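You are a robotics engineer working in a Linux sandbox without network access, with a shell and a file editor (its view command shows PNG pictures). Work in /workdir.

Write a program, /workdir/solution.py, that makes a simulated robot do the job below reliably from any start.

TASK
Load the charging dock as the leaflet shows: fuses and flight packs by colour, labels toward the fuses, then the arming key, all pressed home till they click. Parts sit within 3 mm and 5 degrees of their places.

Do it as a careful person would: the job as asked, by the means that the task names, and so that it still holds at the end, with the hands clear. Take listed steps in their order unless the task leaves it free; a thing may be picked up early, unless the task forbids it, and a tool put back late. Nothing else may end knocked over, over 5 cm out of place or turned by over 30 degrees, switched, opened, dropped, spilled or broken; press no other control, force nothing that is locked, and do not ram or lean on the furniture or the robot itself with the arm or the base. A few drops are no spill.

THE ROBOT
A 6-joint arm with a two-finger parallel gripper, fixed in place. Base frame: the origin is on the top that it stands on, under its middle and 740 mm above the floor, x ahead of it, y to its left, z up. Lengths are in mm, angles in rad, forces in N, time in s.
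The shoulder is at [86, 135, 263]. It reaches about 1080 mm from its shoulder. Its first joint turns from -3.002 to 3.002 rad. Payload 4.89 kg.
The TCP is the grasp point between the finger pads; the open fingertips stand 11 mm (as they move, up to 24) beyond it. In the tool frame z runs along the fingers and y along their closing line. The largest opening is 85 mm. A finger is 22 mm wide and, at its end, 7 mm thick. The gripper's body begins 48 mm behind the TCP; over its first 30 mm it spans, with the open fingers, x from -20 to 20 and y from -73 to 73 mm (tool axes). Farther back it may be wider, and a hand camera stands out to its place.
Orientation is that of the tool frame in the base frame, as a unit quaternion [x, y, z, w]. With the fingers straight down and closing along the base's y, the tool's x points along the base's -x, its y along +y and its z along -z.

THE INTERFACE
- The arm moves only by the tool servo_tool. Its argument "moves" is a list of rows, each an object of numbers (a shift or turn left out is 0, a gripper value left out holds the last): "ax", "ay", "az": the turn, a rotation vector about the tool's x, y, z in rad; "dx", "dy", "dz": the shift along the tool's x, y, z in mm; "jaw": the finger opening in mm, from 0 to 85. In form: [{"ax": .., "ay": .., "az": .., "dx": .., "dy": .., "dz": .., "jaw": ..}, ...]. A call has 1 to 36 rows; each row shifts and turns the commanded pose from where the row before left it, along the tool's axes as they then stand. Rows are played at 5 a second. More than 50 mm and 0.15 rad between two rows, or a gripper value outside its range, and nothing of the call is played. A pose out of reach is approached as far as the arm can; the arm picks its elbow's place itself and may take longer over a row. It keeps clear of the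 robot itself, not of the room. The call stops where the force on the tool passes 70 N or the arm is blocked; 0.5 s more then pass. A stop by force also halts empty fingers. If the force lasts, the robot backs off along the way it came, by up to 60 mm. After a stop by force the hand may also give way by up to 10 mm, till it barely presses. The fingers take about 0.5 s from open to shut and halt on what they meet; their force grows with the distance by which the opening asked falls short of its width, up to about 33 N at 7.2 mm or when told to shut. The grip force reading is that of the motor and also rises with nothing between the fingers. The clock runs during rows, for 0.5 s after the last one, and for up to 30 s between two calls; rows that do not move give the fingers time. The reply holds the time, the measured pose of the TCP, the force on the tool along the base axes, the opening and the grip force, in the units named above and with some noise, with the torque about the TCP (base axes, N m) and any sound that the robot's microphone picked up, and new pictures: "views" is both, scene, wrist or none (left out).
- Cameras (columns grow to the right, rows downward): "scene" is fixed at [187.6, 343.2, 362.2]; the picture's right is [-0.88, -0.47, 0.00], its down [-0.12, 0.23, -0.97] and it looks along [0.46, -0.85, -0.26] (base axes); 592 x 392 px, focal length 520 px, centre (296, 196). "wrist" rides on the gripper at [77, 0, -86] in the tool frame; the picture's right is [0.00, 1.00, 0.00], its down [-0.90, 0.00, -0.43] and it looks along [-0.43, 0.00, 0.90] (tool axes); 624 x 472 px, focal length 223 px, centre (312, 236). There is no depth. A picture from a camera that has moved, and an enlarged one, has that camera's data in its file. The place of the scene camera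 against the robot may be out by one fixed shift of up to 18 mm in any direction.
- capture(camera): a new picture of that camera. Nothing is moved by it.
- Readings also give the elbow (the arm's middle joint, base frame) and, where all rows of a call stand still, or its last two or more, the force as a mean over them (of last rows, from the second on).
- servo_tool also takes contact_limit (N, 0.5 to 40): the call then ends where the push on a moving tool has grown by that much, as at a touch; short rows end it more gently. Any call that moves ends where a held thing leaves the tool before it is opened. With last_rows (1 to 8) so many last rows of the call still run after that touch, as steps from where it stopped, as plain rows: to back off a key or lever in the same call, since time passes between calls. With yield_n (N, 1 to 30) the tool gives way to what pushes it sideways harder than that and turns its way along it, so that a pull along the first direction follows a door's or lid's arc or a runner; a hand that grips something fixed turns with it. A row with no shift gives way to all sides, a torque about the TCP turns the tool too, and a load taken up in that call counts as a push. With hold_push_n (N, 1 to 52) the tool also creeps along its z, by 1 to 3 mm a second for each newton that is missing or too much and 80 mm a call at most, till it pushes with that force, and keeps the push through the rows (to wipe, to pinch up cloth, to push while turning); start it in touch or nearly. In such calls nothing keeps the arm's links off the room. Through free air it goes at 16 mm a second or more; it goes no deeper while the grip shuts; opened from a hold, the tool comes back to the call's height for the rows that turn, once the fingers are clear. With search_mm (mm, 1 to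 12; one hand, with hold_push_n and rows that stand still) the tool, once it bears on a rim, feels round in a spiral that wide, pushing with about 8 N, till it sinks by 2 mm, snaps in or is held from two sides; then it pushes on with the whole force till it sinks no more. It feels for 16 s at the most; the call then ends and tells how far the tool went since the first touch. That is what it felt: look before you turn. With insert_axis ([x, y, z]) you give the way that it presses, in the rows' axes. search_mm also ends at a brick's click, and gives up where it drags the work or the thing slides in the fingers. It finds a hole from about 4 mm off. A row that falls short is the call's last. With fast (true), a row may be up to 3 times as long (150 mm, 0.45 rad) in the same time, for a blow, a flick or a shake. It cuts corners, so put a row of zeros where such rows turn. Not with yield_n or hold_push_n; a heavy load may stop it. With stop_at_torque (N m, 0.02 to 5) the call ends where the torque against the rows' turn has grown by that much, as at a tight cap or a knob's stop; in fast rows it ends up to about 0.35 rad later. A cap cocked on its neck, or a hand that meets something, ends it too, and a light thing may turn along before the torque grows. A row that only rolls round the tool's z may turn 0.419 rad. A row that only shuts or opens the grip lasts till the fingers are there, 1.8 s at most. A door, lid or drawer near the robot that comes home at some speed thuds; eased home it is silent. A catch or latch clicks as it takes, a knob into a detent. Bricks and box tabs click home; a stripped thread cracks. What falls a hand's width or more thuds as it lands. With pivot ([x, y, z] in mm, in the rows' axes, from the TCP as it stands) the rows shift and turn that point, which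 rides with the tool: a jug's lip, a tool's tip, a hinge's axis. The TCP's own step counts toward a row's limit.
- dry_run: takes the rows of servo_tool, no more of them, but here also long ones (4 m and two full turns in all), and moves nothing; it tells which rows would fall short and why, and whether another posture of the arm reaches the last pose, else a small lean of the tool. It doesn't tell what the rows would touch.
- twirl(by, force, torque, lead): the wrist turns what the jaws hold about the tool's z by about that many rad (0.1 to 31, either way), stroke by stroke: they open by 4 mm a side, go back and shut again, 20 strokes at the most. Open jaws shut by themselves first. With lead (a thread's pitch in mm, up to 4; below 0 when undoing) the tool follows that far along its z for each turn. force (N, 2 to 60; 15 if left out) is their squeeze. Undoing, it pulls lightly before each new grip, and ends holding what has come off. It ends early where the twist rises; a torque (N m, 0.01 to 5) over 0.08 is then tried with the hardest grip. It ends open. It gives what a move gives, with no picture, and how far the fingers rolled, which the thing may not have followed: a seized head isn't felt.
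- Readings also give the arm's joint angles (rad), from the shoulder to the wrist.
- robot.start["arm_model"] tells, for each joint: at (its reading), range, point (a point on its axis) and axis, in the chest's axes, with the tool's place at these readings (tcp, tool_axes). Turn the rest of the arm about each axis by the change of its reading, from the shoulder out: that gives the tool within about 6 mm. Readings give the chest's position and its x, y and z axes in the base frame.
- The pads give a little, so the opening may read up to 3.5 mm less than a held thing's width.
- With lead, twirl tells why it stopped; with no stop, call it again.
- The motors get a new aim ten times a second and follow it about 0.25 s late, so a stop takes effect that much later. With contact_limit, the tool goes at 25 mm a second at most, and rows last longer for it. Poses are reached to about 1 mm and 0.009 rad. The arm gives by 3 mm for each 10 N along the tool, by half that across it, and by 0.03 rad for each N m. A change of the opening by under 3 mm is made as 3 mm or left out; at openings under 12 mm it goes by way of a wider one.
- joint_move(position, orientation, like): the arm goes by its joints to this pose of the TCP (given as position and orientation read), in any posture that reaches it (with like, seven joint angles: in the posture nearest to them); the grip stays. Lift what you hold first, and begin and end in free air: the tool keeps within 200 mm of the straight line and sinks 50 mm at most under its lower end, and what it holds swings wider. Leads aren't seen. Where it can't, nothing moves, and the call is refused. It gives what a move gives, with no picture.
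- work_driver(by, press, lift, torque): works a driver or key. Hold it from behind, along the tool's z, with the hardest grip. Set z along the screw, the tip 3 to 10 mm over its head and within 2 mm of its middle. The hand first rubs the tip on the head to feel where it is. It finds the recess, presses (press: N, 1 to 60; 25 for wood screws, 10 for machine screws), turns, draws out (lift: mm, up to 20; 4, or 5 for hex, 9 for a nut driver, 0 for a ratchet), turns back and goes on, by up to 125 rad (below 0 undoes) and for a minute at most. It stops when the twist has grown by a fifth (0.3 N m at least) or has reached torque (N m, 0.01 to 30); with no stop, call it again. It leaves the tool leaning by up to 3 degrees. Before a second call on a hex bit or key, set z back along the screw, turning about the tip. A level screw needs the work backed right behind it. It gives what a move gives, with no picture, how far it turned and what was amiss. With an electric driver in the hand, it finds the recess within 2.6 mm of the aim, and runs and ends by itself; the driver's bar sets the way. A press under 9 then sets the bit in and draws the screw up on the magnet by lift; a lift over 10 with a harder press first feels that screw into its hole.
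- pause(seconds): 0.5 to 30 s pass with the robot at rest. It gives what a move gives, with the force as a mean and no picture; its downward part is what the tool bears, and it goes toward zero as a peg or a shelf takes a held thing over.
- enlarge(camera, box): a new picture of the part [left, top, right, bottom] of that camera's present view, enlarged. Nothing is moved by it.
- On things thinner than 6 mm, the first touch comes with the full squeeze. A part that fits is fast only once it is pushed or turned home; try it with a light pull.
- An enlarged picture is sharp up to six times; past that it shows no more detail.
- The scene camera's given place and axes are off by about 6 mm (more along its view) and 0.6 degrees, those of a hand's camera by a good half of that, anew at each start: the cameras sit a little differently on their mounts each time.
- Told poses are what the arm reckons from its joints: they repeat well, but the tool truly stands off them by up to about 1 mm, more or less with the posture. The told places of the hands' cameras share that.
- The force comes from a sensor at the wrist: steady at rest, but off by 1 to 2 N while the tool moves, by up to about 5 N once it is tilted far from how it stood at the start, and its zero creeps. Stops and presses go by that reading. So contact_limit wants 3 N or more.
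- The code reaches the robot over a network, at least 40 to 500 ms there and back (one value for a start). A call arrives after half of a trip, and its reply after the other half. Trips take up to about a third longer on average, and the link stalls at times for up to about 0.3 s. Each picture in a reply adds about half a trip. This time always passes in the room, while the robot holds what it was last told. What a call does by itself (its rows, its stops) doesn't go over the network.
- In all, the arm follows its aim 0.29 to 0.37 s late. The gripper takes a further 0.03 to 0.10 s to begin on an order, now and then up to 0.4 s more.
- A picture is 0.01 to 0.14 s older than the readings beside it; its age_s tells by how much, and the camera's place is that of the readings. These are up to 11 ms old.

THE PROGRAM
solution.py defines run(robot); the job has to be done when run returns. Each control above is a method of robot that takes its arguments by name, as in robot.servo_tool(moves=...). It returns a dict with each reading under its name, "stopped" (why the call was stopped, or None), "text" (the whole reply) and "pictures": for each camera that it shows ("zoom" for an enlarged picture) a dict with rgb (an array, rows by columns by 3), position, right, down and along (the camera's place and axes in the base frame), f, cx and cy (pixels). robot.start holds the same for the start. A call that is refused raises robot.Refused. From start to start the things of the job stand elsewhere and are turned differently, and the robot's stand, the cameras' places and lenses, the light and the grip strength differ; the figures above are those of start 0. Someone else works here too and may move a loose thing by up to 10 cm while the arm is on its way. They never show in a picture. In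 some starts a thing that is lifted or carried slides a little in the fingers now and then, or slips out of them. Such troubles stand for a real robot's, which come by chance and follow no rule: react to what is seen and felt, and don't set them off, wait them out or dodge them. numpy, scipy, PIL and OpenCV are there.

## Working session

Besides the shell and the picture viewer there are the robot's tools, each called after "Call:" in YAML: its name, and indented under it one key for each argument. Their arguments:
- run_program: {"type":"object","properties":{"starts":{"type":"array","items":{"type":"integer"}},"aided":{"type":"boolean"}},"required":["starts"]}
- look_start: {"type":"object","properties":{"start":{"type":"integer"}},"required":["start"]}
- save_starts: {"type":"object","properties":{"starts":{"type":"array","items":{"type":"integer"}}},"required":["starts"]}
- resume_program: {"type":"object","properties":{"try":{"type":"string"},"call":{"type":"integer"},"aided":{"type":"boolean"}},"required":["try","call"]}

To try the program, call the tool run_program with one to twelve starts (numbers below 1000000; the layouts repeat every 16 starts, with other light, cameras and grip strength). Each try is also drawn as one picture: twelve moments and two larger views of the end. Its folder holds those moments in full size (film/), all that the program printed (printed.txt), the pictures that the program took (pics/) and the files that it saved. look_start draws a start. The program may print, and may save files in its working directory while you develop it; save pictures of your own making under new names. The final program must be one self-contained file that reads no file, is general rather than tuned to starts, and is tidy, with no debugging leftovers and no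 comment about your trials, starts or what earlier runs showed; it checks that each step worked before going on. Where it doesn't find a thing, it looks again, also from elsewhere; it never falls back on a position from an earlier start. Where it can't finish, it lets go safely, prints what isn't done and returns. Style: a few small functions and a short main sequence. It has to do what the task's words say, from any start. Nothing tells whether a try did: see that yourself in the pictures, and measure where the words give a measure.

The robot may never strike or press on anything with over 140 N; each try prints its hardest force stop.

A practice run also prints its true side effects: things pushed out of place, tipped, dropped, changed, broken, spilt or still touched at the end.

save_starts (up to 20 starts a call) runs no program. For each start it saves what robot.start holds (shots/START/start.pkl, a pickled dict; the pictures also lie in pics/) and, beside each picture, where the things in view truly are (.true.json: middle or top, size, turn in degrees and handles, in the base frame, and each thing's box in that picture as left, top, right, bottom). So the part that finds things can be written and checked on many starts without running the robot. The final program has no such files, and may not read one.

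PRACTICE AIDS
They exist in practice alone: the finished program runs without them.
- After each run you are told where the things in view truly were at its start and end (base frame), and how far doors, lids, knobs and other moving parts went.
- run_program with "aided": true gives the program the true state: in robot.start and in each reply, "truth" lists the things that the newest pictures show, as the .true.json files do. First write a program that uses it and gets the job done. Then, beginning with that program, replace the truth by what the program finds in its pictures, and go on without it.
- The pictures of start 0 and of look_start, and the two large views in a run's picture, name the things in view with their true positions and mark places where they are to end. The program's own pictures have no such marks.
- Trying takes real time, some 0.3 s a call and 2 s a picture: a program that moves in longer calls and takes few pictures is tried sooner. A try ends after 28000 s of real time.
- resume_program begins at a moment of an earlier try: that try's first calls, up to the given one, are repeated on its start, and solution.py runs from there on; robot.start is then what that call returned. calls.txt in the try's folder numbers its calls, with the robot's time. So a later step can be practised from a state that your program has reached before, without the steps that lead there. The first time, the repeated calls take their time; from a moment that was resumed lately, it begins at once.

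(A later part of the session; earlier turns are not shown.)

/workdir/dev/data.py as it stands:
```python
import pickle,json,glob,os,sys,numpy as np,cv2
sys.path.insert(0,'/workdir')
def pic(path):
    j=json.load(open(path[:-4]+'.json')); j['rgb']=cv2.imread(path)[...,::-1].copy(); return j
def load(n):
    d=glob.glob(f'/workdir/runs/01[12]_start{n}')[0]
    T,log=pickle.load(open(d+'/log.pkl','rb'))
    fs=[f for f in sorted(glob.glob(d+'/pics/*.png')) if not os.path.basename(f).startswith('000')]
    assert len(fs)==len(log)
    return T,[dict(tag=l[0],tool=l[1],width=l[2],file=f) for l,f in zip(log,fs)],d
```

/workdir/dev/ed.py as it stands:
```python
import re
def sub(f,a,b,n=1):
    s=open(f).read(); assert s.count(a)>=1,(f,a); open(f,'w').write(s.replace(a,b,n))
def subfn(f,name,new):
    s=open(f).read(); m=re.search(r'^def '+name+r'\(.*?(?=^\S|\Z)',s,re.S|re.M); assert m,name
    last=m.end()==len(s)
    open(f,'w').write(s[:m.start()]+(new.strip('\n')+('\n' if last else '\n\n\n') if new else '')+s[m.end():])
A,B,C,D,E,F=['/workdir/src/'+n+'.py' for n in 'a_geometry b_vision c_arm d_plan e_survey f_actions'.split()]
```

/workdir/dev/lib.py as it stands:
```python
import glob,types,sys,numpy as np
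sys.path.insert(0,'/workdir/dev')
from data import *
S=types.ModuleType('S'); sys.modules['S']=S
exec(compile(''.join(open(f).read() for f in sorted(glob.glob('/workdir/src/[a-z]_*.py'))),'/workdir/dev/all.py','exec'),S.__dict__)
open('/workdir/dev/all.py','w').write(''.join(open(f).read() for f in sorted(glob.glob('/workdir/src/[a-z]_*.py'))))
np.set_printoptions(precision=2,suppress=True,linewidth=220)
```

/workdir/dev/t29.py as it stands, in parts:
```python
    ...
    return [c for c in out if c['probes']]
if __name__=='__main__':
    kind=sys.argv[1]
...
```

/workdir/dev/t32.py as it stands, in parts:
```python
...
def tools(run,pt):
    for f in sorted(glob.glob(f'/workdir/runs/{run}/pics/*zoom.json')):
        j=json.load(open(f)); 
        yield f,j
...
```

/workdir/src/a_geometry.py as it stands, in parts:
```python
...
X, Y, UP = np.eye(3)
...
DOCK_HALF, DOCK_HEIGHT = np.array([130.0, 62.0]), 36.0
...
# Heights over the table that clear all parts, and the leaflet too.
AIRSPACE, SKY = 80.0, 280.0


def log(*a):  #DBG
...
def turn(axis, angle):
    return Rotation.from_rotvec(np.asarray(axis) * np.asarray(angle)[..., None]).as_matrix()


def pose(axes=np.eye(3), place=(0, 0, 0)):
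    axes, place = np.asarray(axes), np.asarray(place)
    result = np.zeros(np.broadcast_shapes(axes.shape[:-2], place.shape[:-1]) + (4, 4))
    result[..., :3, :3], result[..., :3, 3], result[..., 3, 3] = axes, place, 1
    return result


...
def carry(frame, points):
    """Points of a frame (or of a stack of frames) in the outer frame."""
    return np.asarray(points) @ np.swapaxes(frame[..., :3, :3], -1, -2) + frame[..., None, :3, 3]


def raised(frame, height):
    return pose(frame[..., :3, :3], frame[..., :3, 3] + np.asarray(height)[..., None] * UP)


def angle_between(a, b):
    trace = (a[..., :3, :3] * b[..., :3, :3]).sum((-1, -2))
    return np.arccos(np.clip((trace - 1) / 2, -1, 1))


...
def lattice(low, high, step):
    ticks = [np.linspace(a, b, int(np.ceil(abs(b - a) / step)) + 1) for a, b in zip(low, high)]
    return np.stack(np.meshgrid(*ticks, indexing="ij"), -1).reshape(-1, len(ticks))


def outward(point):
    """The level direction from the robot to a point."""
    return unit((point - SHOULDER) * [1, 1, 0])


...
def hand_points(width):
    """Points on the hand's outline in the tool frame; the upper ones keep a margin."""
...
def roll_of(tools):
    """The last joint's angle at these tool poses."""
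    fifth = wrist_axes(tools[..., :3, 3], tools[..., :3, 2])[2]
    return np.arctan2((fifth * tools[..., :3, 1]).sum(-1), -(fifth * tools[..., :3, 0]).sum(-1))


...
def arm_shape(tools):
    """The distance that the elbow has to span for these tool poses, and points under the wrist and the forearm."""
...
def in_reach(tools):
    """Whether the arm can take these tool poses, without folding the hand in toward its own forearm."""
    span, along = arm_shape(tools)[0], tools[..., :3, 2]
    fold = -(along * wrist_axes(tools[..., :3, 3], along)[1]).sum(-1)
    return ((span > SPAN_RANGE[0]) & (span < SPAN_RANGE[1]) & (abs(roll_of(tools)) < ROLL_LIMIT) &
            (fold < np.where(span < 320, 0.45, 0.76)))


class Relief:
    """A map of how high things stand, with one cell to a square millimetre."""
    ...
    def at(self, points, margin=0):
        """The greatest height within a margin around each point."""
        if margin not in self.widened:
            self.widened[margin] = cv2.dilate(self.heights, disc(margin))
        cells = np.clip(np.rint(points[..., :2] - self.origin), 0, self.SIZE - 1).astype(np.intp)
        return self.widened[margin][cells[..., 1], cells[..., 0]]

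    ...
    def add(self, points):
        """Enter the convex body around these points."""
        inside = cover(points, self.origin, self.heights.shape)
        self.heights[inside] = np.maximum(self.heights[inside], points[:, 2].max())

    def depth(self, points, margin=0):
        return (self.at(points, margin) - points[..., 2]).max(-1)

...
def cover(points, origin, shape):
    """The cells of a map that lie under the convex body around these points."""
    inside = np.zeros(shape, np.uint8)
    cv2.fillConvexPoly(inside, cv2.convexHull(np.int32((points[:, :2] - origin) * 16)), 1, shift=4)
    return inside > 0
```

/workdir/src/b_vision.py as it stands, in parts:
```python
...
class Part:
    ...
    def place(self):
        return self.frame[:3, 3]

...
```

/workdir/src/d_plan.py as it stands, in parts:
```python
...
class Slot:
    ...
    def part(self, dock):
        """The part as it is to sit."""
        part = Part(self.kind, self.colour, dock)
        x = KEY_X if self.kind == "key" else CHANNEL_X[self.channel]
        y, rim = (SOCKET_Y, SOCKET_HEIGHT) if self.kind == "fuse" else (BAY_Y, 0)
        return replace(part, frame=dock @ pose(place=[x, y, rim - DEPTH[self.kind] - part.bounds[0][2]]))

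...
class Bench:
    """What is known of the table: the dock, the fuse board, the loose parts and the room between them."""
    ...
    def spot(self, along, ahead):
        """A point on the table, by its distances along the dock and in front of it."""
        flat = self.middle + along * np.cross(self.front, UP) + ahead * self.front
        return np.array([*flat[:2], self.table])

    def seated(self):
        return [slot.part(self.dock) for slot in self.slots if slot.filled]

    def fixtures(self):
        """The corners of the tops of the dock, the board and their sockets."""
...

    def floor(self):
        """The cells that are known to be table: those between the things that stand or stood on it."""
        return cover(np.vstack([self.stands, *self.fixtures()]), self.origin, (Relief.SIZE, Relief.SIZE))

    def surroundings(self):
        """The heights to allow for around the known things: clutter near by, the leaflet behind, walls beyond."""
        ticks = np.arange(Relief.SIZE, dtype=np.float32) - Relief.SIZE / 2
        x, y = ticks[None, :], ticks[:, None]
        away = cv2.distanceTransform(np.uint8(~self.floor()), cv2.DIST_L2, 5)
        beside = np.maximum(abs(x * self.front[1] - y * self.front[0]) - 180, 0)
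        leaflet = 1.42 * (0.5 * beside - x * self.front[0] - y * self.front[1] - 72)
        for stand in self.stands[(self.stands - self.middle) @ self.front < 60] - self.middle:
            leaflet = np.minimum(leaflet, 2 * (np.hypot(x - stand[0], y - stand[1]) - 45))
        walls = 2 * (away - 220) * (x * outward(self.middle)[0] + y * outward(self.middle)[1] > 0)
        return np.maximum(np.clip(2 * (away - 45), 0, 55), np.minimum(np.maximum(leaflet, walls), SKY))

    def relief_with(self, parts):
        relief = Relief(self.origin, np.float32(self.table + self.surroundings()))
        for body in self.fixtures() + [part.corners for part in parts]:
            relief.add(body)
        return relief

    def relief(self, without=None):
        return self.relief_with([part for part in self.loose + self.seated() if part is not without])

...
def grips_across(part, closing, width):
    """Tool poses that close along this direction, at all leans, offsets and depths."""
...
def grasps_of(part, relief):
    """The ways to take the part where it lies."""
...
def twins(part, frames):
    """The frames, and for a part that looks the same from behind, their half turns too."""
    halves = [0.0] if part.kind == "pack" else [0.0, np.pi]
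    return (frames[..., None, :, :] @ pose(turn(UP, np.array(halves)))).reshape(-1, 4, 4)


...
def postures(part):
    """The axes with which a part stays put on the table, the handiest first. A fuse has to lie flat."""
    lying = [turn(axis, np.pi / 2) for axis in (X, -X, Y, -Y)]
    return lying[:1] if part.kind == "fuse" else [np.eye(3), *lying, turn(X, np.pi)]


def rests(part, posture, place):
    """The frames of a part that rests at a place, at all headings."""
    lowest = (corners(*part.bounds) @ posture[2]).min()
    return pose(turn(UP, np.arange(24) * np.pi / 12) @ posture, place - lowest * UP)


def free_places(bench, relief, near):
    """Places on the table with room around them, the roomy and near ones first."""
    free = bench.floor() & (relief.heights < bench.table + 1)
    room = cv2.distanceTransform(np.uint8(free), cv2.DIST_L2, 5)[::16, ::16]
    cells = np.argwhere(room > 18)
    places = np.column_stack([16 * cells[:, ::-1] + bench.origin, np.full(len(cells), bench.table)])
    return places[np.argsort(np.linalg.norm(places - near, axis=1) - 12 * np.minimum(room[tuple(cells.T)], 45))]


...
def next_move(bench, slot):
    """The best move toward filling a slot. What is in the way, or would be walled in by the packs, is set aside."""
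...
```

```bash
cd /workdir/dev && cat > t40.py <<'EOF'
from lib import *
W=pickle.load(open('/workdir/dev/worlds.pkl','rb'))
dock,cols,board,parts=W[22]; B=S.Bench(dock,cols,board); B.loose=[S.Part(*p) for p in parts]; B.stands=np.array([p.place for p in B.loose])
B.loose=[p for p in B.loose if p.kind!='fuse']
for s in B.slots[:5]: s.filled=True
print(dock[:3,3],B.front)
for up in (1,-1):
  f=S.pose(S.turn(S.UP,np.radians(59.7))@S.turn(S.X,up*np.pi/2),[763.5,-317.2,2.3+B.table]); q=S.Part('fuse','yellow',f)
  B.loose=[p for p in B.loose if p.kind!='fuse']+[q]; B.stands=np.vstack([B.stands,q.place])
  rel=B.relief(without=q); g=S.grasps_of(q,rel); print('grasps',len(g.costs))
  if len(g.costs): print(np.c_[(q.frame@g.tools)[:,:3,2],g.widths,g.costs][:8])
  for axis in (0,2):
    for sign in (1,-1):
      cl=sign*f[:3,axis]; tools,upw=S.grips_across(q,cl,19)
      hand=rel.depth(S.carry(tools,S.hand_points(27)),1); link=rel.depth(S.arm_shape(tools)[1]); ok=S.in_reach(tools)
      for lean in range(0,25,3):
        i=lean*30+14; print(axis,sign,tools[i,:3,2],'hand',hand[i].round(),'link',link[i].round(),ok[i],S.roll_of(tools[i]).round(1))
  try: m=S.next_move(B,B.slots[5]); print(m.cost,m.home)
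  except S.Trouble as e: print(e)
  break
EOF
python3 t40.py
```

```text
[ 780.46 -175.13   35.5 ] [0.03 1.   0.  ]
grasps 0
0 1 [ 0.75 -0.44 -0.5 ] hand 116.0 link 175.0 True -0.1
0 1 [ 0.61 -0.36 -0.71] hand 88.0 link 92.0 True -0.1
0 1 [ 0.43 -0.25 -0.87] hand 56.0 link 48.0 True -0.1
0 1 [ 0.22 -0.13 -0.97] hand 27.0 link 42.0 True -0.1
0 1 [ 0.  0. -1.] hand 4.0 link 78.0 True -0.1
0 1 [-0.22  0.13 -0.97] hand 20.0 link 59.0 True -0.1
0 1 [-0.43  0.25 -0.87] hand 54.0 link 59.0 True -0.1
0 1 [-0.61  0.36 -0.71] hand 133.0 link 98.0 False -0.0
0 1 [-0.75  0.44 -0.5 ] hand 198.0 link 135.0 False -0.0
0 -1 [-0.75  0.44 -0.5 ] hand 253.0 link 135.0 False 3.1
0 -1 [-0.61  0.36 -0.71] hand 217.0 link 98.0 False 3.1
0 -1 [-0.43  0.25 -0.87] hand 162.0 link 59.0 False 3.1
0 -1 [-0.22  0.13 -0.97] hand 90.0 link 59.0 False 3.1
0 -1 [ 0.  0. -1.] hand 5.0 link 78.0 False 3.1
0 -1 [ 0.22 -0.13 -0.97] hand 27.0 link 42.0 False 3.1
0 -1 [ 0.43 -0.25 -0.87] hand 56.0 link 48.0 False 3.1
0 -1 [ 0.61 -0.36 -0.71] hand 88.0 link 92.0 False 3.1
0 -1 [ 0.75 -0.44 -0.5 ] hand 116.0 link 175.0 False 3.1
2 1 [-0.44 -0.75 -0.5 ] hand 68.0 link -58.0 False 2.0
2 1 [-0.36 -0.61 -0.71] hand 40.0 link -90.0 True 1.8
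2 1 [-0.25 -0.43 -0.87] hand 30.0 link -68.0 True 1.7
2 1 [-0.13 -0.22 -0.97] hand 16.0 link 24.0 True 1.6
2 1 [ 0. -0. -1.] hand 4.0 link 78.0 True 1.5
2 1 [ 0.13  0.22 -0.97] hand 29.0 link 90.0 True 1.4
2 1 [ 0.25  0.43 -0.87] hand 63.0 link 115.0 True 1.3
2 1 [ 0.36  0.61 -0.71] hand 146.0 link 139.0 True 1.1
2 1 [ 0.44  0.75 -0.5 ] hand 216.0 link 169.0 True 0.9
2 -1 [ 0.44  0.75 -0.5 ] hand 261.0 link 169.0 True -2.2
2 -1 [ 0.36  0.61 -0.71] hand 226.0 link 139.0 True -2.0
2 -1 [ 0.25  0.43 -0.87] hand 171.0 link 115.0 True -1.9
2 -1 [ 0.13  0.22 -0.97] hand 97.0 link 90.0 True -1.7
2 -1 [ 0. -0. -1.] hand 13.0 link 78.0 True -1.6
2 -1 [-0.13 -0.22 -0.97] hand 16.0 link 24.0 True -1.5
2 -1 [-0.25 -0.43 -0.87] hand 30.0 link -68.0 True -1.5
2 -1 [-0.36 -0.61 -0.71] hand 40.0 link -90.0 True -1.3
2 -1 [-0.44 -0.75 -0.5 ] hand 50.0 link -58.0 False -1.1
no yellow fuse can be taken
```

```bash
cd /workdir/dev && cat > t41.py <<'EOF'
# parts dropped behind the dock: plannable? true clearance to the leaflet?
from lib import *
from multiprocessing import Pool
W=pickle.load(open('/workdir/dev/worlds.pkl','rb'))
L={0:(252,-628,134),1:(413,-539,134),2:(712,-428,-175),3:(1258,-220,-95),4:(699,-393,170),5:(732,-301,177),6:(697,-417,171),8:(711,-342,173),9:(1233,-184,-97),10:(807,-266,-176),11:(313,-569,142),12:(56,-658,146),13:(697,-347,174),14:(1241,-192,-88),15:(845,-424,180)}
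def true_h(n,B,p):
    x,y,a=L[n]; R=S.turn(S.UP,np.radians(a)); l=(p[...,:2]-[x,y])@R[:2,:2]
    return np.where((abs(l[...,0])<210)&(abs(l[...,1])<96.5),B.table+(l[...,1]+96.5)*265/193,-999)
P={'up':np.eye(3),'ny':S.turn(S.X,np.pi/2),'nY':S.turn(S.X,-np.pi/2),'wx':S.turn(S.Y,np.pi/2),'wX':S.turn(S.Y,-np.pi/2)}
def one(seed):
    r=np.random.default_rng(seed); n=list(L)[seed%15]
    dock,cols,board,parts=W[16+n]; B=S.Bench(dock,cols,board); B.loose=[S.Part(*p) for p in parts]; B.stands=np.array([p.place for p in B.loose])
    k=int(r.choice([0,1,2,3,4,5,0,1,2,3,4,5,6,7,8,9,10,11,12]))
    for slot in B.slots[:k+1]:
        c=[p for p in B.loose if (p.kind,p.colour)==(slot.kind,slot.colour)]; part=c[r.integers(len(c))]
        B.loose.remove(part); slot.filled=slot is not B.slots[k]
    R0=S.Relief(B.origin,np.full((1400,1400),B.table,np.float32))
    for b in B.fixtures()+[p.corners for p in B.loose+B.seated()]: R0.add(b)
    for _ in range(1000):
        post=r.choice({'fuse':['ny','nY'],'pack':['ny','nY','wx','wX','wx','wX'],'key':['wx','wX','wx','wX','ny']}[part.kind])
        a,b=r.uniform(-150,150),r.uniform(70,150); place=B.spot(a,-b)
        q=S.replace(part,frame=S.rests(part,S.turn(S.UP,r.uniform(0,6.3))@P[post],place)[0])
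        pts=S.carry(q.frame,S.lattice(*q.bounds,2))
        if R0.at(pts,1).max()<B.table+0.5 and true_h(n,B,pts).max()<0+B.table: break
    else: return None
    B.loose=[p for p in B.loose if (p.kind,p.colour)!=(q.kind,q.colour)]+[q]; B.stands=np.vstack([B.stands,q.place])
    try: m=S.next_move(B,slot)
    except S.Trouble: return (seed,n,q.kind,round(a),round(b),None)
    t=m.part.frame@m.grasp.tools; pts=np.vstack([S.carry(t,S.hand_points(m.grasp.openings)),S.arm_shape(t)[1]])
    hp=S.carry(t,S.hand_points(m.grasp.openings)); lk=S.arm_shape(t)[1]
    return (seed,n,q.kind,round(a),round(b),(round((true_h(n,B,hp)-hp[:,2]).max()),round((true_h(n,B,lk)-lk[:,2]).max())))
if __name__=='__main__':
    out=''
    for n in L:
        dock,cols,board,parts=W[16+n]; B=S.Bench(dock,cols,board); B.stands=np.array([p[2][:3,3] for p in parts])
        g=S.lattice(B.origin,B.origin+1399,10); g=np.c_[g,0*g[:,0]]; out+=f' {n}:{(true_h(n,B,g)-B.relief_with([]).at(g)).max():.0f}'
    print('true leaflet over the model:',out)
    with Pool() as p: res=[x for x in p.map(one,range(int(sys.argv[1]))) if x]
    print('planned',sum(x[-1] is not None for x in res),'of',len(res))
    print('no plan',[x[1:5] for x in res if x[-1] is None])
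    print('touching',[x[1:] for x in res if x[-1] and max(x[-1])>0])
EOF
nproc; time OMP_NUM_THREADS=1 python3 t41.py 75
```

```text
2
true leaflet over the model:  0:-15 1:-15 2:-16 3:-15 4:-15 5:-15 6:20 8:-15 9:-15 10:-15 11:-15 12:-12 13:-15 14:-15 15:-26
planned 34 of 75
no plan [(3, 'pack', -122, 105), (8, 'pack', 104, 121), (9, 'pack', 111, 101), (10, 'fuse', -5, 75), (11, 'pack', -109, 90), (12, 'fuse', -141, 82), (14, 'pack', -27, 111), (0, 'pack', 103, 114), (1, 'fuse', -101, 102), (2, 'pack', 139, 75), (3, 'pack', -142, 129), (5, 'pack', 58, 106), (9, 'fuse', -111, 79), (10, 'fuse', 112, 77), (11, 'fuse', 147, 133), (14, 'pack', 135, 113), (1, 'fuse', -135, 84), (3, 'pack', 27, 99), (5, 'fuse', 54, 83), (9, 'fuse', 101, 110), (11, 'fuse', -132, 125), (13, 'fuse', 108, 126), (14, 'fuse', 102, 117), (15, 'pack', 33, 88), (3, 'fuse', 58, 122), (8, 'key', 22, 103), (10, 'fuse', 50, 80), (12, 'fuse', 144, 128), (13, 'fuse', 102, 97), (14, 'fuse', -87, 138), (0, 'fuse', 147, 139), (1, 'fuse', 63, 105), (2, 'fuse', -58, 79), (3, 'fuse', 2, 86), (4, 'fuse', -54, 139), (5, 'fuse', -1, 100), (9, 'fuse', -111, 112), (10, 'fuse', -108, 80), (11, 'pack', -145, 98), (13, 'key', 65, 95), (14, 'pack', -119, 106)]
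touching [(13, 'fuse', -96, 98, (2, -156)), (13, 'fuse', -114, 96, (14, -156))]
real	2m31.346s
user	4m45.579s
sys	0m6.024s
```

```bash
cd /workdir/dev && cat > t42.py <<'EOF'
import t41,sys
from t41 import *
mode=sys.argv[2]
def sur(self):
    ticks = np.arange(S.Relief.SIZE, dtype=np.float32) - S.Relief.SIZE / 2
    x, y = ticks[None, :], ticks[:, None]
    away = cv2.distanceTransform(np.uint8(~self.floor()), cv2.DIST_L2, 5)
    along, behind = x * self.front[1] - y * self.front[0], -x * self.front[0] - y * self.front[1]
    leaflet = 1.42 * (0.5 * np.maximum(abs(along) - 180, 0) + behind - 72)
    if mode=='true':
        n=min(L,key=lambda n:np.linalg.norm(W[16+n][0]-self.dock)); 
        X,Y,a=L[n]; R=S.turn(S.UP,np.radians(a)); lx=(x+self.middle[0]-X)*R[0,0]+(y+self.middle[1]-Y)*R[1,0]; ly=(x+self.middle[0]-X)*R[0,1]+(y+self.middle[1]-Y)*R[1,1]
        leaflet=1.37*(ly+96.5+3)
    else:
      for stand in self.stands[(self.stands - self.middle) @ self.front < 60] - self.middle:
        a,b=stand[0]*self.front[1]-stand[1]*self.front[0],-stand@self.front
        leaflet = np.minimum(leaflet, 2 * (np.hypot(x - stand[0], y - stand[1]) - 45))
        if b>62: leaflet = np.minimum(leaflet, 1.42*(behind-b-float(mode)+0.2*abs(along-a)))
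    walls = 2 * (away - 220) * (x * S.outward(self.middle)[0] + y * S.outward(self.middle)[1] > 0)
    return np.maximum(np.clip(2 * (away - 45), 0, 55), np.minimum(np.maximum(leaflet, walls), S.SKY))
import cv2
S.Bench.surroundings=sur
with Pool() as p: res=[x for x in p.map(one,range(int(sys.argv[1]))) if x]
print(mode,'planned',sum(x[-1] is not None for x in res),'of',len(res))
print('no plan',[x[1:5] for x in res if x[-1] is None])
print('touching',[x[1:] for x in res if x[-1] and max(x[-1])>0])
EOF
OMP_NUM_THREADS=1 python3 t42.py 75 true; OMP_NUM_THREADS=1 python3 t42.py 75 20
```

```text
true planned 54 of 75
no plan [(3, 'pack', -122, 105), (9, 'pack', 111, 101), (14, 'pack', -27, 111), (3, 'pack', -142, 129), (9, 'fuse', -111, 79), (10, 'fuse', 112, 77), (11, 'fuse', 147, 133), (12, 'pack', 128, 118), (13, 'fuse', -114, 96), (3, 'pack', 27, 99), (9, 'fuse', 101, 110), (12, 'pack', 128, 98), (14, 'fuse', 102, 117), (3, 'fuse', 58, 122), (10, 'fuse', 50, 80), (12, 'fuse', 144, 128), (14, 'fuse', -87, 138), (3, 'fuse', 2, 86), (9, 'fuse', -111, 112), (12, 'key', 137, 133), (14, 'pack', -119, 106)]
touching []
20 planned 53 of 75
no plan [(3, 'pack', -122, 105), (9, 'pack', 111, 101), (10, 'fuse', -5, 75), (14, 'pack', -27, 111), (3, 'pack', -142, 129), (9, 'fuse', -111, 79), (10, 'fuse', 112, 77), (1, 'fuse', -135, 84), (3, 'pack', 27, 99), (5, 'fuse', 54, 83), (9, 'fuse', 101, 110), (14, 'fuse', 102, 117), (3, 'fuse', 58, 122), (10, 'fuse', 50, 80), (14, 'fuse', -87, 138), (1, 'fuse', 63, 105), (2, 'fuse', -58, 79), (3, 'fuse', 2, 86), (5, 'fuse', -1, 100), (9, 'fuse', -111, 112), (10, 'fuse', -108, 80), (14, 'pack', -119, 106)]
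touching [(0, 'pack', 51, 122, (4, -41)), (13, 'fuse', -96, 98, (10, -140)), (11, 'fuse', 147, 133, (39, -25)), (12, 'pack', 128, 118, (73, -62)), (13, 'fuse', -114, 96, (10, -1185)), (12, 'fuse', 144, 128, (77, -28)), (0, 'fuse', 147, 139, (1, -24)), (4, 'fuse', -54, 139, (1, -9))]
```

```bash
cd /workdir/dev && python3 - <<'EOF'
from ed import *
sub(D,'''        """The heights to allow for around the known things: clutter near by, the leaflet behind, walls beyond."""
''','''        """The heights to allow for around the known things: clutter near by, the leaflet behind, walls beyond.

        The leaflet cannot stand where a part does, and it leans away from a part that lies before its foot."""
''')
sub(D,'''        beside = np.maximum(abs(x * self.front[1] - y * self.front[0]) - 180, 0)
        leaflet = 1.42 * (0.5 * beside - x * self.front[0] - y * self.front[1] - 72)
        for stand in self.stands[(self.stands - self.middle) @ self.front < 60] - self.middle:
            leaflet = np.minimum(leaflet, 2 * (np.hypot(x - stand[0], y - stand[1]) - 45))
''','''        axes = np.column_stack([np.cross(self.front, UP), -self.front])
        along, behind = (x * axes[0, i] + y * axes[1, i] for i in range(2))
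        leaflet = LEAFLET_SLOPE * (behind - 72 + 0.5 * np.maximum(abs(along) - 180, 0))
        for a, b in (self.stands - self.middle) @ axes:
            if b > -60:
                leaflet = np.minimum(leaflet, 2 * (np.hypot(along - a, behind - b) - 45))
            if b > DOCK_HALF[1] and abs(a) < DOCK_HALF[0]:
                leaflet = np.minimum(leaflet, LEAFLET_SLOPE * (behind - b - 20 + 0.2 * abs(along - a)))
''')
sub(A,'''AIRSPACE, SKY = 80.0, 280.0
''','''AIRSPACE, SKY = 80.0, 280.0
LEAFLET_SLOPE = 1.42
''')
EOF
python3 t40.py | grep -v "^[02] "; OMP_NUM_THREADS=1 python3 t41.py 75
```

```text
[ 780.46 -175.13   35.5 ] [0.03 1.   0.  ]
grasps 352
[[ 0.    0.   -1.   18.9   1.26]
 [ 0.    0.   -1.   18.9   1.26]
 [ 0.08 -0.04 -1.   18.9   1.45]
 [ 0.08 -0.04 -1.   18.9   1.45]
 [ 0.    0.   -1.   18.9   1.49]
 [ 0.    0.   -1.   18.9   1.49]
 [ 0.08 -0.04 -1.   18.9   1.52]
 [ 0.08 -0.04 -1.   18.9   1.52]]
8.744492221761213 False
true leaflet over the model:  0:-15 1:-15 2:-16 3:-15 4:-15 5:-15 6:20 8:-15 9:-15 10:-15 11:-15 12:-12 13:-15 14:-15 15:-26
planned 45 of 75
no plan [(3, 'pack', -122, 105), (9, 'pack', 111, 101), (10, 'fuse', -5, 75), (12, 'fuse', -141, 82), (14, 'pack', -27, 111), (2, 'pack', 139, 75), (3, 'pack', -142, 129), (9, 'fuse', -111, 79), (10, 'fuse', 112, 77), (11, 'fuse', 147, 133), (14, 'pack', 135, 113), (1, 'fuse', -135, 84), (3, 'pack', 27, 99), (5, 'fuse', 54, 83), (9, 'fuse', 101, 110), (11, 'fuse', -132, 125), (14, 'fuse', 102, 117), (3, 'fuse', 58, 122), (10, 'fuse', 50, 80), (12, 'fuse', 144, 128), (14, 'fuse', -87, 138), (0, 'fuse', 147, 139), (1, 'fuse', 63, 105), (2, 'fuse', -58, 79), (3, 'fuse', 2, 86), (5, 'fuse', -1, 100), (9, 'fuse', -111, 112), (10, 'fuse', -108, 80), (11, 'pack', -145, 98), (14, 'pack', -119, 106)]
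touching [(0, 'pack', 51, 122, (4, -41)), (13, 'fuse', -96, 98, (10, -140)), (12, 'pack', 128, 118, (73, -62)), (13, 'fuse', -114, 96, (10, -1185)), (4, 'fuse', -54, 139, (1, -9))]
```

```bash
cd /workdir && for s in 147 153 158; do echo "== $s"; grep -v "press\|ease" runs/021_start$s/log.txt | grep -B7 -A1 "TROUBLE the fingers did\|TROUBLE the pack\|TROUBLE something\|where it was put" | cut -c1-200; done; grep -B3 -A14 "probe 0.0 1.0" runs/021_start135/log.txt | cut -c1-120
```

```text
== 147
survey 10 7 1056.9
   with rough 8 {'green'}
   fit green key [ 905.8 -186.6  -49.2] key [ 906.3 -183.9   14. ] 0.2
   part green key [ 906.3 -183.9   14. ] moved [0.6 2.7 3. ] [0. 0. 1.] yaw 148.82
call 602 the yellow fuse of channel 6 <- fuse [ 932.  -316.5  -57.4] [ 889.6 -133.5  -55.5] 15.42 19.3 [10.  24.9]
   line up 48 0.1 [-0.  -0.1 -0.1] 0.0
   down [ 0.4 -0.3 -0.7] False [-0.5 -0.1  0.1]
TROUBLE the fingers did not close on the yellow fuse as they should (0.0 mm) call 612
   dock 112 112 0.16 [-0.1 -0.1  0.5] 0.01 view [ -4.  -51.8 288.3]
--
   line up 48 0.34 [-0.3 -0.1  0.2] 0.11
   down [ 0.4  0.3 -0.9] False [-0.7  0.2  0.5]
   off centre -0.4
   took 18.8 38.7 1149.3
      STOP stopped in row 13: the held thing left the tool; the commanded pose is now the measured one call 658
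   set [ 0.8 -0.1  4.3] True
   fit yellow fuse [ 889.6 -133.5  -55.5] fuse [ 889.6 -133.5    4.7] inf
TROUBLE the yellow fuse is not where it was put call 667
   dock 110 110 0.15 [-0.1 -0.4  0.4] 0.04 view [ -3.3 -50.7 288.6]
== 153
   took 4.8 20.0 690.8
   set [-0.2  0.8  0.6] True
   fit red fuse [ 783.7 -177.8  -54.5] fuse [ 784.7 -172.9    2.7] 0.12
   part red fuse [ 784.7 -172.9    2.7] moved [ 1.   4.9 -3.5] [0. 1. 0.] yaw -14.66
call 404 the red fuse of channel 4 <- fuse [ 784.7 -172.9  -57.9] home 5.53 18.9 [55. 35.]
   line up 48 0.11 [-0.1  0.   0.1] 0.21
   down [-0.1 -0.2 -0.4] True [-1.3  2.2  1.1]
TROUBLE the fingers did not close on the red fuse as they should (0.0 mm) call 414
   dock 112 112 0.06 [-0.3  0.2  0.5] 0.08 view [  1.2 -52.6 304.4]
--
   line up 48 0.24 [ 0. -0. -0.] 0.38
   down [-0.6  0.1  0.1] False [0.  0.2 1.7]
   off centre 0.06
   took 29.9 22.8 1257.5
   dock 41 37 0.06 [-0.1 -0.   0.2] 0.07 view [-87.7  29.3 230.8]
   in hand 1.6 truth None
   probe 0.0 0.0
TROUBLE the pack did not go into its opening call 702
   set [0.4 0.6 8.2] True
== 158
   in hand 0.4 truth None
   probe 0.0 0.0
      heard snap servo_tool call 195
   seated True [-0.   0.1 -0.3] 361.3
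call 199 the yellow fuse of channel 3 <- fuse [ 710.2 -439.5  -58.7] [ 785.1 -191.3  -58.6] 8.14 18.9 [0. 0.]
   line up 48 0.11 [ 0.3 -0.1 -0.2] 0.69
   down [-0.1 -0.2  0.3] True [-0.4  0.6  1.7]
TROUBLE the fingers did not close on the yellow fuse as they should (0.0 mm) call 209
   dock 112 112 0.11 [-0.  -0.3  0.6] 0.05 view [  2.2 -49.5 303.9]
--
   part yellow fuse [ 739.7 -497.3    2.5] moved [0.5 1.5 0.5] [ 0. -1.  0.] yaw 115.54
call 240 the yellow fuse of channel 3 <- fuse [ 739.7 -497.3  -58.6] [ 817.1 -415.3  -58.6] 7.69 18.9 [0. 0.]
   line up 48 0.09 [ 0.1 -0.2 -0. ] 0.53
   down [-0.  -0.4  0.1] True [-0.5 -0.3  1.8]
   off centre -0.49
   took 19.2 31.1 462.7
   in the way [ 0.5 -0.  24. ] [-0.8 -0.3  1.1] [ 813.  -417.7  -21.7] [ 0.  0. -1.] [0.9 0.5 0. ]
TROUBLE something is in the way call 254
   set [-0.1  0.2 -0.1] True
--
   with rough 12 set()
call 290 the yellow fuse of channel 3 <- fuse [ 769.  -430.9  -58.6] [ 769.1 -431.3  -58.6] 8.52 18.9 [0. 0.]
   line up 48 0.12 [0.  0.2 0.1] 0.13
   down [ 0.2 -0.2  0.3] True [-0.8 -0.2  1.8]
   off centre -0.06
   took 18.8 30.4 560.1
   in the way [-0.  -0.4 26. ] [-0.9 -0.2  2.3] [ 772.6 -427.8  -21.7] [ 0.  0. -1.] [-0.7 -0.7  0. ]
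TROUBLE something is in the way call 304
   set [ 0.6  0.2 -0. ] True
      press [ 0.1 -0.8  7. ] [-0.3 -0.7 13.7]
      ease [ 0.1 -0.5  7.2] [-1.1 -0.6  5.7]
      ease [-0.1  0.7  6.8] [-0.4  1.8  2.2]
   probe 0.0 1.0
      press [0.2 1.1 8.3] [ 0.1 -0.4  0.8]
      press [0.  0.8 7.3] [ 0.4 -0.1  3. ]
      press [0.2 0.9 6.7] [-0.2 -0.2  4.3]
      press [-0.1  1.   6.1] [1.7 1.8 5.8]
      press [-0.   1.   5.8] [-0.5 -0.9  8. ]
      press [-0.1  0.7  5.2] [ 0.7  0.4 10.8]
      press [-0.3  0.6  4.2] [ 0.7  0.  12. ]
      press [-0.3  0.5  3.9] [ 0.4 -0.2 13.5]
      press [-0.2  0.5  3.1] [-0.1 -1.5 16.1]
      heard snap servo_tool call 369
      press [-0.3  1.   0.2] [ 0.3  0.5 13.8]
      ease [-0.4  1.3  0.4] [ 1.3 -2.   6.6]
      ease [-0.2  1.5  0.7] [-1.7 -0.8  0. ]
   seated True [-0.2  1.5  0.7] 720.8
```

```bash
cd /workdir && sed -n '249,256p;299,306p' runs/021_start158/calls.txt | cut -c1-330; ls runs/021_start158/film; grep -n "STOP" runs/021_start158/log.txt | cut -c1-200
```

```text
249 460.9 s servo_tool
250 462.7 s servo_tool
251 464.5 s servo_tool
252 466.9 s servo_tool
253 470.2 s servo_tool
254 471.5 s servo_tool
255 473.3 s servo_tool
256 477.3 s servo_tool
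299 558.3 s servo_tool
300 560.1 s servo_tool
301 562.0 s servo_tool
302 565.6 s servo_tool
303 568.8 s servo_tool
304 570.1 s servo_tool
305 571.8 s servo_tool
306 575.4 s servo_tool
00_0s.png
01_54s.png
02_96s.png
03_164s.png
04_232s.png
05_360s.png
06_507s.png
07_746s.png
08_876s.png
09_1081s.png
10_1263s.png
11_1477s.png
```

View /workdir/runs/021_start158/film.png

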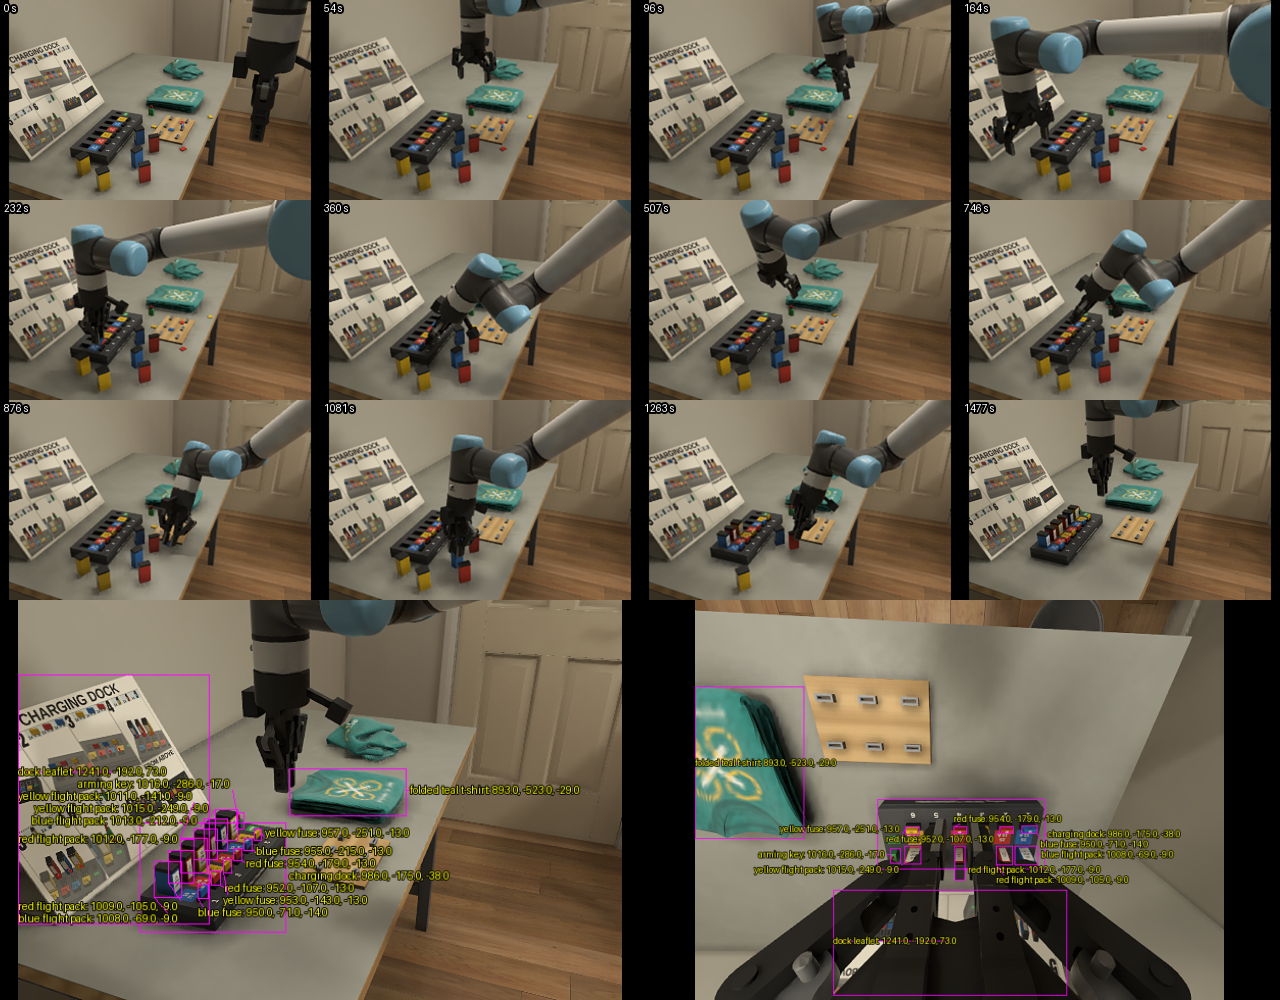

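```bash
cd /workdir/dev && python3 - <<'EOF'
from ed import *
sub(D,'''    def floor(self):
        """The cells that are known to be table: those between the things that stand or stood on it."""
        return cover(np.vstack([self.stands, *self.fixtures()]), self.origin, (Relief.SIZE, Relief.SIZE))
''','''    def floor(self, count=None):
        """The cells that are taken to be table: those between the fixtures and the (first few) places of parts."""
        return cover(np.vstack([self.stands[:count], *self.fixtures()]), self.origin, (Relief.SIZE, Relief.SIZE))
''')
sub(D,'''    """Places on the table with room around them, the roomy and near ones first."""
    free = bench.floor() & ''','''    """Places with room around them where the parts were laid out, the roomy and near ones first."""
    free = bench.floor(len(bench.slots)) & ''')
EOF
python3 - <<'EOF'
from lib import *
W=pickle.load(open('/workdir/dev/worlds.pkl','rb'))
for n in range(16,32):
    dock,cols,board,parts=W[n]; B=S.Bench(dock,cols,board)
    b=board.copy()
    if b[:3,1]@B.front<0: b=b@S.pose(S.turn(S.UP,np.pi))
    d=np.linalg.inv(b)@dock
    P=np.array([p[2][:3,3] for p in parts]); k=[p[0] for p in parts]; D=S.cdist(P[:,:2],P[:,:2])+999*np.eye(len(P))
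    pk=[i for i in range(len(P)) if k[i]=='pack']; fu=[i for i in range(len(P)) if k[i]=='fuse']
    print(n-16,'board',board[:3,3].round(),round(np.degrees(np.arctan2(b[1,0],b[0,0]))),'dock rel',d[:2,3].round(),round(np.degrees(np.arctan2(d[1,0],d[0,0]))),'min pp',D[np.ix_(pk,pk)].min().round(),'ff',D[np.ix_(fu,fu)].min().round(),'pf',D[np.ix_(pk,fu)].min().round(),'maxR',np.hypot(*(P[:,:2]-[60,0]).T).max().round())
EOF
```

```text
0 board [ 485. -285.    8.] -45 dock rel [ 152. -181.] -173 min pp 52.0 ff 48.0 pf 46.0 maxR 857.0
1 board [ 626. -145.    7.] -45 dock rel [ 102. -201.] 177 min pp 61.0 ff 62.0 pf 57.0 maxR 838.0
2 board [596. -11.   8.] 0 dock rel [  87. -207.] -172 min pp 64.0 ff 49.0 pf 39.0 maxR 906.0
3 board [ 809. -304.  -54.] 90 dock rel [ 117. -207.] 171 min pp 62.0 ff 49.0 pf 72.0 maxR 973.0
4 board [645.  40.   8.] 0 dock rel [ 176. -183.] -164 min pp 53.0 ff 37.0 pf 99.0 maxR 894.0
5 board [595.  89.   7.] 0 dock rel [ 134. -159.] -180 min pp 49.0 ff 48.0 pf 62.0 maxR 800.0
6 board [595. -10.   8.] 0 dock rel [ 186. -165.] -2 min pp 56.0 ff 43.0 pf 64.0 maxR 874.0
7 board [ 810. -305.  -52.] 90 dock rel [ 104. -199.] -167 min pp 61.0 ff 49.0 pf 46.0 maxR 1013.0
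8 board [595.  90.   7.] 0 dock rel [ 124. -218.] -178 min pp 79.0 ff 57.0 pf 72.0 maxR 871.0
9 board [ 810. -305.  -53.] 90 dock rel [ 175. -191.] 2 min pp 59.0 ff 31.0 pf 61.0 maxR 974.0
10 board [645. 139.   8.] 0 dock rel [ 142. -202.] -1 min pp 52.0 ff 28.0 pf 55.0 maxR 924.0
11 board [ 555. -216.    7.] -45 dock rel [ 148. -185.] 180 min pp 67.0 ff 58.0 pf 100.0 maxR 865.0
12 board [ 343. -357.    8.] -45 dock rel [ 133. -197.] 177 min pp 55.0 ff 31.0 pf 102.0 maxR 813.0
13 board [595.  91.   8.] 0 dock rel [ 100. -212.] -174 min pp 61.0 ff 33.0 pf 51.0 maxR 873.0
14 board [ 810. -306.  -53.] 90 dock rel [ 130. -176.] -178 min pp 63.0 ff 38.0 pf 90.0 maxR 943.0
15 board [694. -10.   7.] 0 dock rel [ 111. -191.] -176 min pp 61.0 ff 53.0 pf 65.0 maxR 998.0
```

```bash
cd /workdir/dev && cat > t43.py <<'EOF'
# new arrangements, pooled from the known ones
from lib import *
import time
from multiprocessing import Pool
W=pickle.load(open('/workdir/dev/worlds.pkl','rb'))
def bf(n):
    dock,cols,board,parts=W[n]; B=S.Bench(dock,cols,board); b=board.copy()
    if b[:3,1]@B.front<0: b=b@S.pose(S.turn(S.UP,np.pi))
    b[2,3]=B.table; return b
POOL=[(p[0],p[1],np.linalg.inv(bf(n))@p[2]) for n in W for p in W[n][3]]
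def d(t): return f"{np.degrees(np.arccos(min(1,-t[2,2]))):.0f}"
def make(seed):
    r=np.random.default_rng(seed); b=bf(16+seed%16); cols=W[16][1]
    dock=b@S.pose(S.turn(S.UP,np.radians(r.uniform(-15,15)+(180 if r.random()<0.75 else 0))),[r.uniform(87,186),r.uniform(-218,-159),36])
    B=S.Bench(dock,cols,S.raised(b,8)); R0=S.Relief(B.origin,np.full((1400,1400),B.table,np.float32))
    R0.add(B.fixtures()[0]); R1=S.Relief(B.origin,R0.heights.copy()); R1.add(B.fixtures()[1])
    for slot in B.slots:
        c=[p for p in POOL if p[0]==slot.kind]
        for _ in range(5000):
            f=c[r.integers(len(c))][2].copy(); on=(abs(f[:2,3])<S.BOARD_HALF+5).all()
            if not on: f=S.pose(S.turn(S.UP,r.uniform(0,6.3))@f[:3,:3],f[:3,3]+[*r.normal(0,12,2),0])
            q=S.Part(slot.kind,slot.colour,b@f); pts=S.carry(q.frame,S.lattice(*q.bounds,3))
            if (R0 if on else R1).at(pts,12).max()>B.table+1 or np.hypot(*(q.place[:2]-[60,0]))>1015: continue
            if all(np.linalg.norm((q.place-o.place)[:2])>(28 if q.kind==o.kind=='fuse' else 49 if q.kind==o.kind else 39) for o in B.loose): break
        B.loose.append(q)
    B.stands=np.array([p.place for p in B.loose]); return B
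def one(seed):
    B=make(seed); out=''; t0=time.time(); bad=False; moves=0
    for slot in B.slots:
        for k in range(8):
            try: m=S.next_move(B,slot)
            except S.Trouble as e:
                bad=True; out+=f' !!{slot}: '+str([(p.place.round().tolist(),p.frame[2,:3].round(1).tolist()) for p in B.loose if (p.kind,p.colour)==(slot.kind,slot.colour)]); break
            moves+=1
            if m.home: B.loose.remove(m.part); slot.filled=True; break
            m.part.frame=m.frame if m.part.kind!='fuse' else min(S.twins(m.part,S.rests(m.part,S.postures(m.part)[0],m.frame[:3,3]*[1,1,0]+S.UP*B.table)),key=lambda f:S.angle_between(f,m.frame))
        else: bad=True; out+=f' !!loop {slot}'
        if bad: break
    print(seed,seed%16,'dock',B.dock[:2,3].round(),round(np.degrees(np.arctan2(B.dock[1,0],B.dock[0,0]))),'moves',moves,round(time.time()-t0),out,flush=True)
if __name__=='__main__':
    with Pool(2) as p: p.map(one,range(int(sys.argv[1]),int(sys.argv[2])),1)
EOF
OMP_NUM_THREADS=1 OPENBLAS_NUM_THREADS=1 python3 t43.py 0 96 > t43.out 2>&1; grep -c . t43.out; grep '!!\|Error' t43.out | cut -c1-260
```

```text
Still running in the background as job /tmp/bash_jobs.1000/a041b0f25183 (pid 7809).
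```

```bash
cd /workdir/dev; cat /tmp/bash_jobs.1000/a041b0f25183/rc 2>/dev/null; grep -c . t43.out; grep '!!\|Error' t43.out | cut -c1-260; awk '{print $8}' t43.out | sort -n | uniq -c | tr -s ' \n' ' '
```

```text
93
44 12 dock [ 319. -561.] 124 moves 8 28  !!loop the blue fuse of channel 1
53 5 dock [714. -74.] 165 moves 9 16  !!the blue fuse of channel 5: [([558.0, -38.0, 1.0], [0.0, 1.0, 0.0])]
75 11 dock [ 537. -449.] 126 moves 7 15  !!the red fuse of channel 4: [([504.0, -279.0, 2.0], [-0.0, 1.0, -0.0])]
 65 moves 1 9 1 15 3 16 5 17 9 18 7 19 2 20 
```

```bash
cd /workdir/dev && sleep 45; grep -c . t43.out; grep '!!' t43.out | cut -c1-60; cat > t44.py <<'EOF'
from t43 import *
import cv2
ims=[]
for seed in map(int,sys.argv[1:]):
    B=make(seed); out=''; bad=False
    for slot in B.slots:
        for k in range(5):
            try: m=S.next_move(B,slot)
            except S.Trouble as e: bad=True; break
            g=m.grasp.tools; last=f' {m.part.colour} {m.part.kind}{m.part.place.round()} {m.grasp.widths:.0f}/{m.grasp.openings:.0f}:{d(m.part.frame@g)}>{d(m.frame@g)}({m.cost:.1f})'+('' if m.home else f'~{m.frame[:3,3].round()}')
            out+=last
            if m.home: B.loose.remove(m.part); slot.filled=True; out=''; break
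            m.part.frame=m.frame if m.part.kind!='fuse' else min(S.twins(m.part,S.rests(m.part,S.postures(m.part)[0],m.frame[:3,3]*[1,1,0]+S.UP*B.table)),key=lambda f:S.angle_between(f,m.frame))
        else: bad=True
        if bad: break
    print(seed,slot,out)
    for p in B.loose:
        if (p.kind,p.colour)==(slot.kind,slot.colour):
            g=S.grasps_of(p,B.relief(without=p)); print('  ',p.place.round(),p.frame[:3,2].round(1),'grasps',len(g.costs),set(g.widths))
    h=B.relief().heights-B.table; im=cv2.applyColorMap(np.uint8(np.clip(np.sqrt(np.maximum(h,0))*25,0,255)),cv2.COLORMAP_JET)
    for p in B.loose:
        if (p.kind,p.colour)==(slot.kind,slot.colour): cv2.circle(im,tuple(int(v) for v in p.place[:2]-B.origin),22,(255,255,255),1)
    ims.append(im[::-1][300:1100,300:1100])
cv2.imwrite('/workdir/v/a.png',cv2.resize(np.hstack(ims),None,fx=0.7,fy=0.7,interpolation=cv2.INTER_AREA))
EOF
python3 t44.py 44 53 75
```

```text
96
44 12 dock [ 319. -561.] 124 moves 8 28  !!loop the blue fus
53 5 dock [714. -74.] 165 moves 9 16  !!the blue fuse of cha
75 11 dock [ 537. -449.] 126 moves 7 15  !!the red fuse of c
44 the blue fuse of channel 1  blue fuse[ 250. -424.    3.] 19/27:0>0(4.1)~[ 467. -573.    2.] blue fuse[ 467. -573.    2.] 19/27:0>0(1.1)~[ 419. -701.    2.] blue fuse[ 419. -701.    2.] 19/27:0>0(1.1)~[ 467. -573.    2.] blue fuse[ 467. -573.    2.] 19/27:0>0(1.1)~[ 419. -701.    2.] blue fuse[ 419. -701.    2.] 19/27:0>0(1.1)~[ 467. -573.    2.]
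   [ 467. -573.    2.] [ 0.5 -0.9  0. ] grasps 342 {np.float64(18.9), np.float64(19.3)}
   [ 341. -212.    2.] [ 1. -0. -0.] grasps 1060 {np.float64(18.9), np.float64(19.3)}
53 the blue fuse of channel 5  blue fuse[703. 107.   4.] 5/14:0>44(8.6)~[558. -38.   5.] green key[516. -52.  12.] 10/18:25>25(2.6)~[718.  42.  12.]
   [558. -38.   1.] [ 0. -1.  0.] grasps 0 set()
75 the red fuse of channel 4  yellow fuse[ 535. -257.   11.] 19/27:5>5(1.5)~[ 669. -285.    2.]
   [ 504. -279.    2.] [ 0.2  1.  -0. ] grasps 0 set()
```

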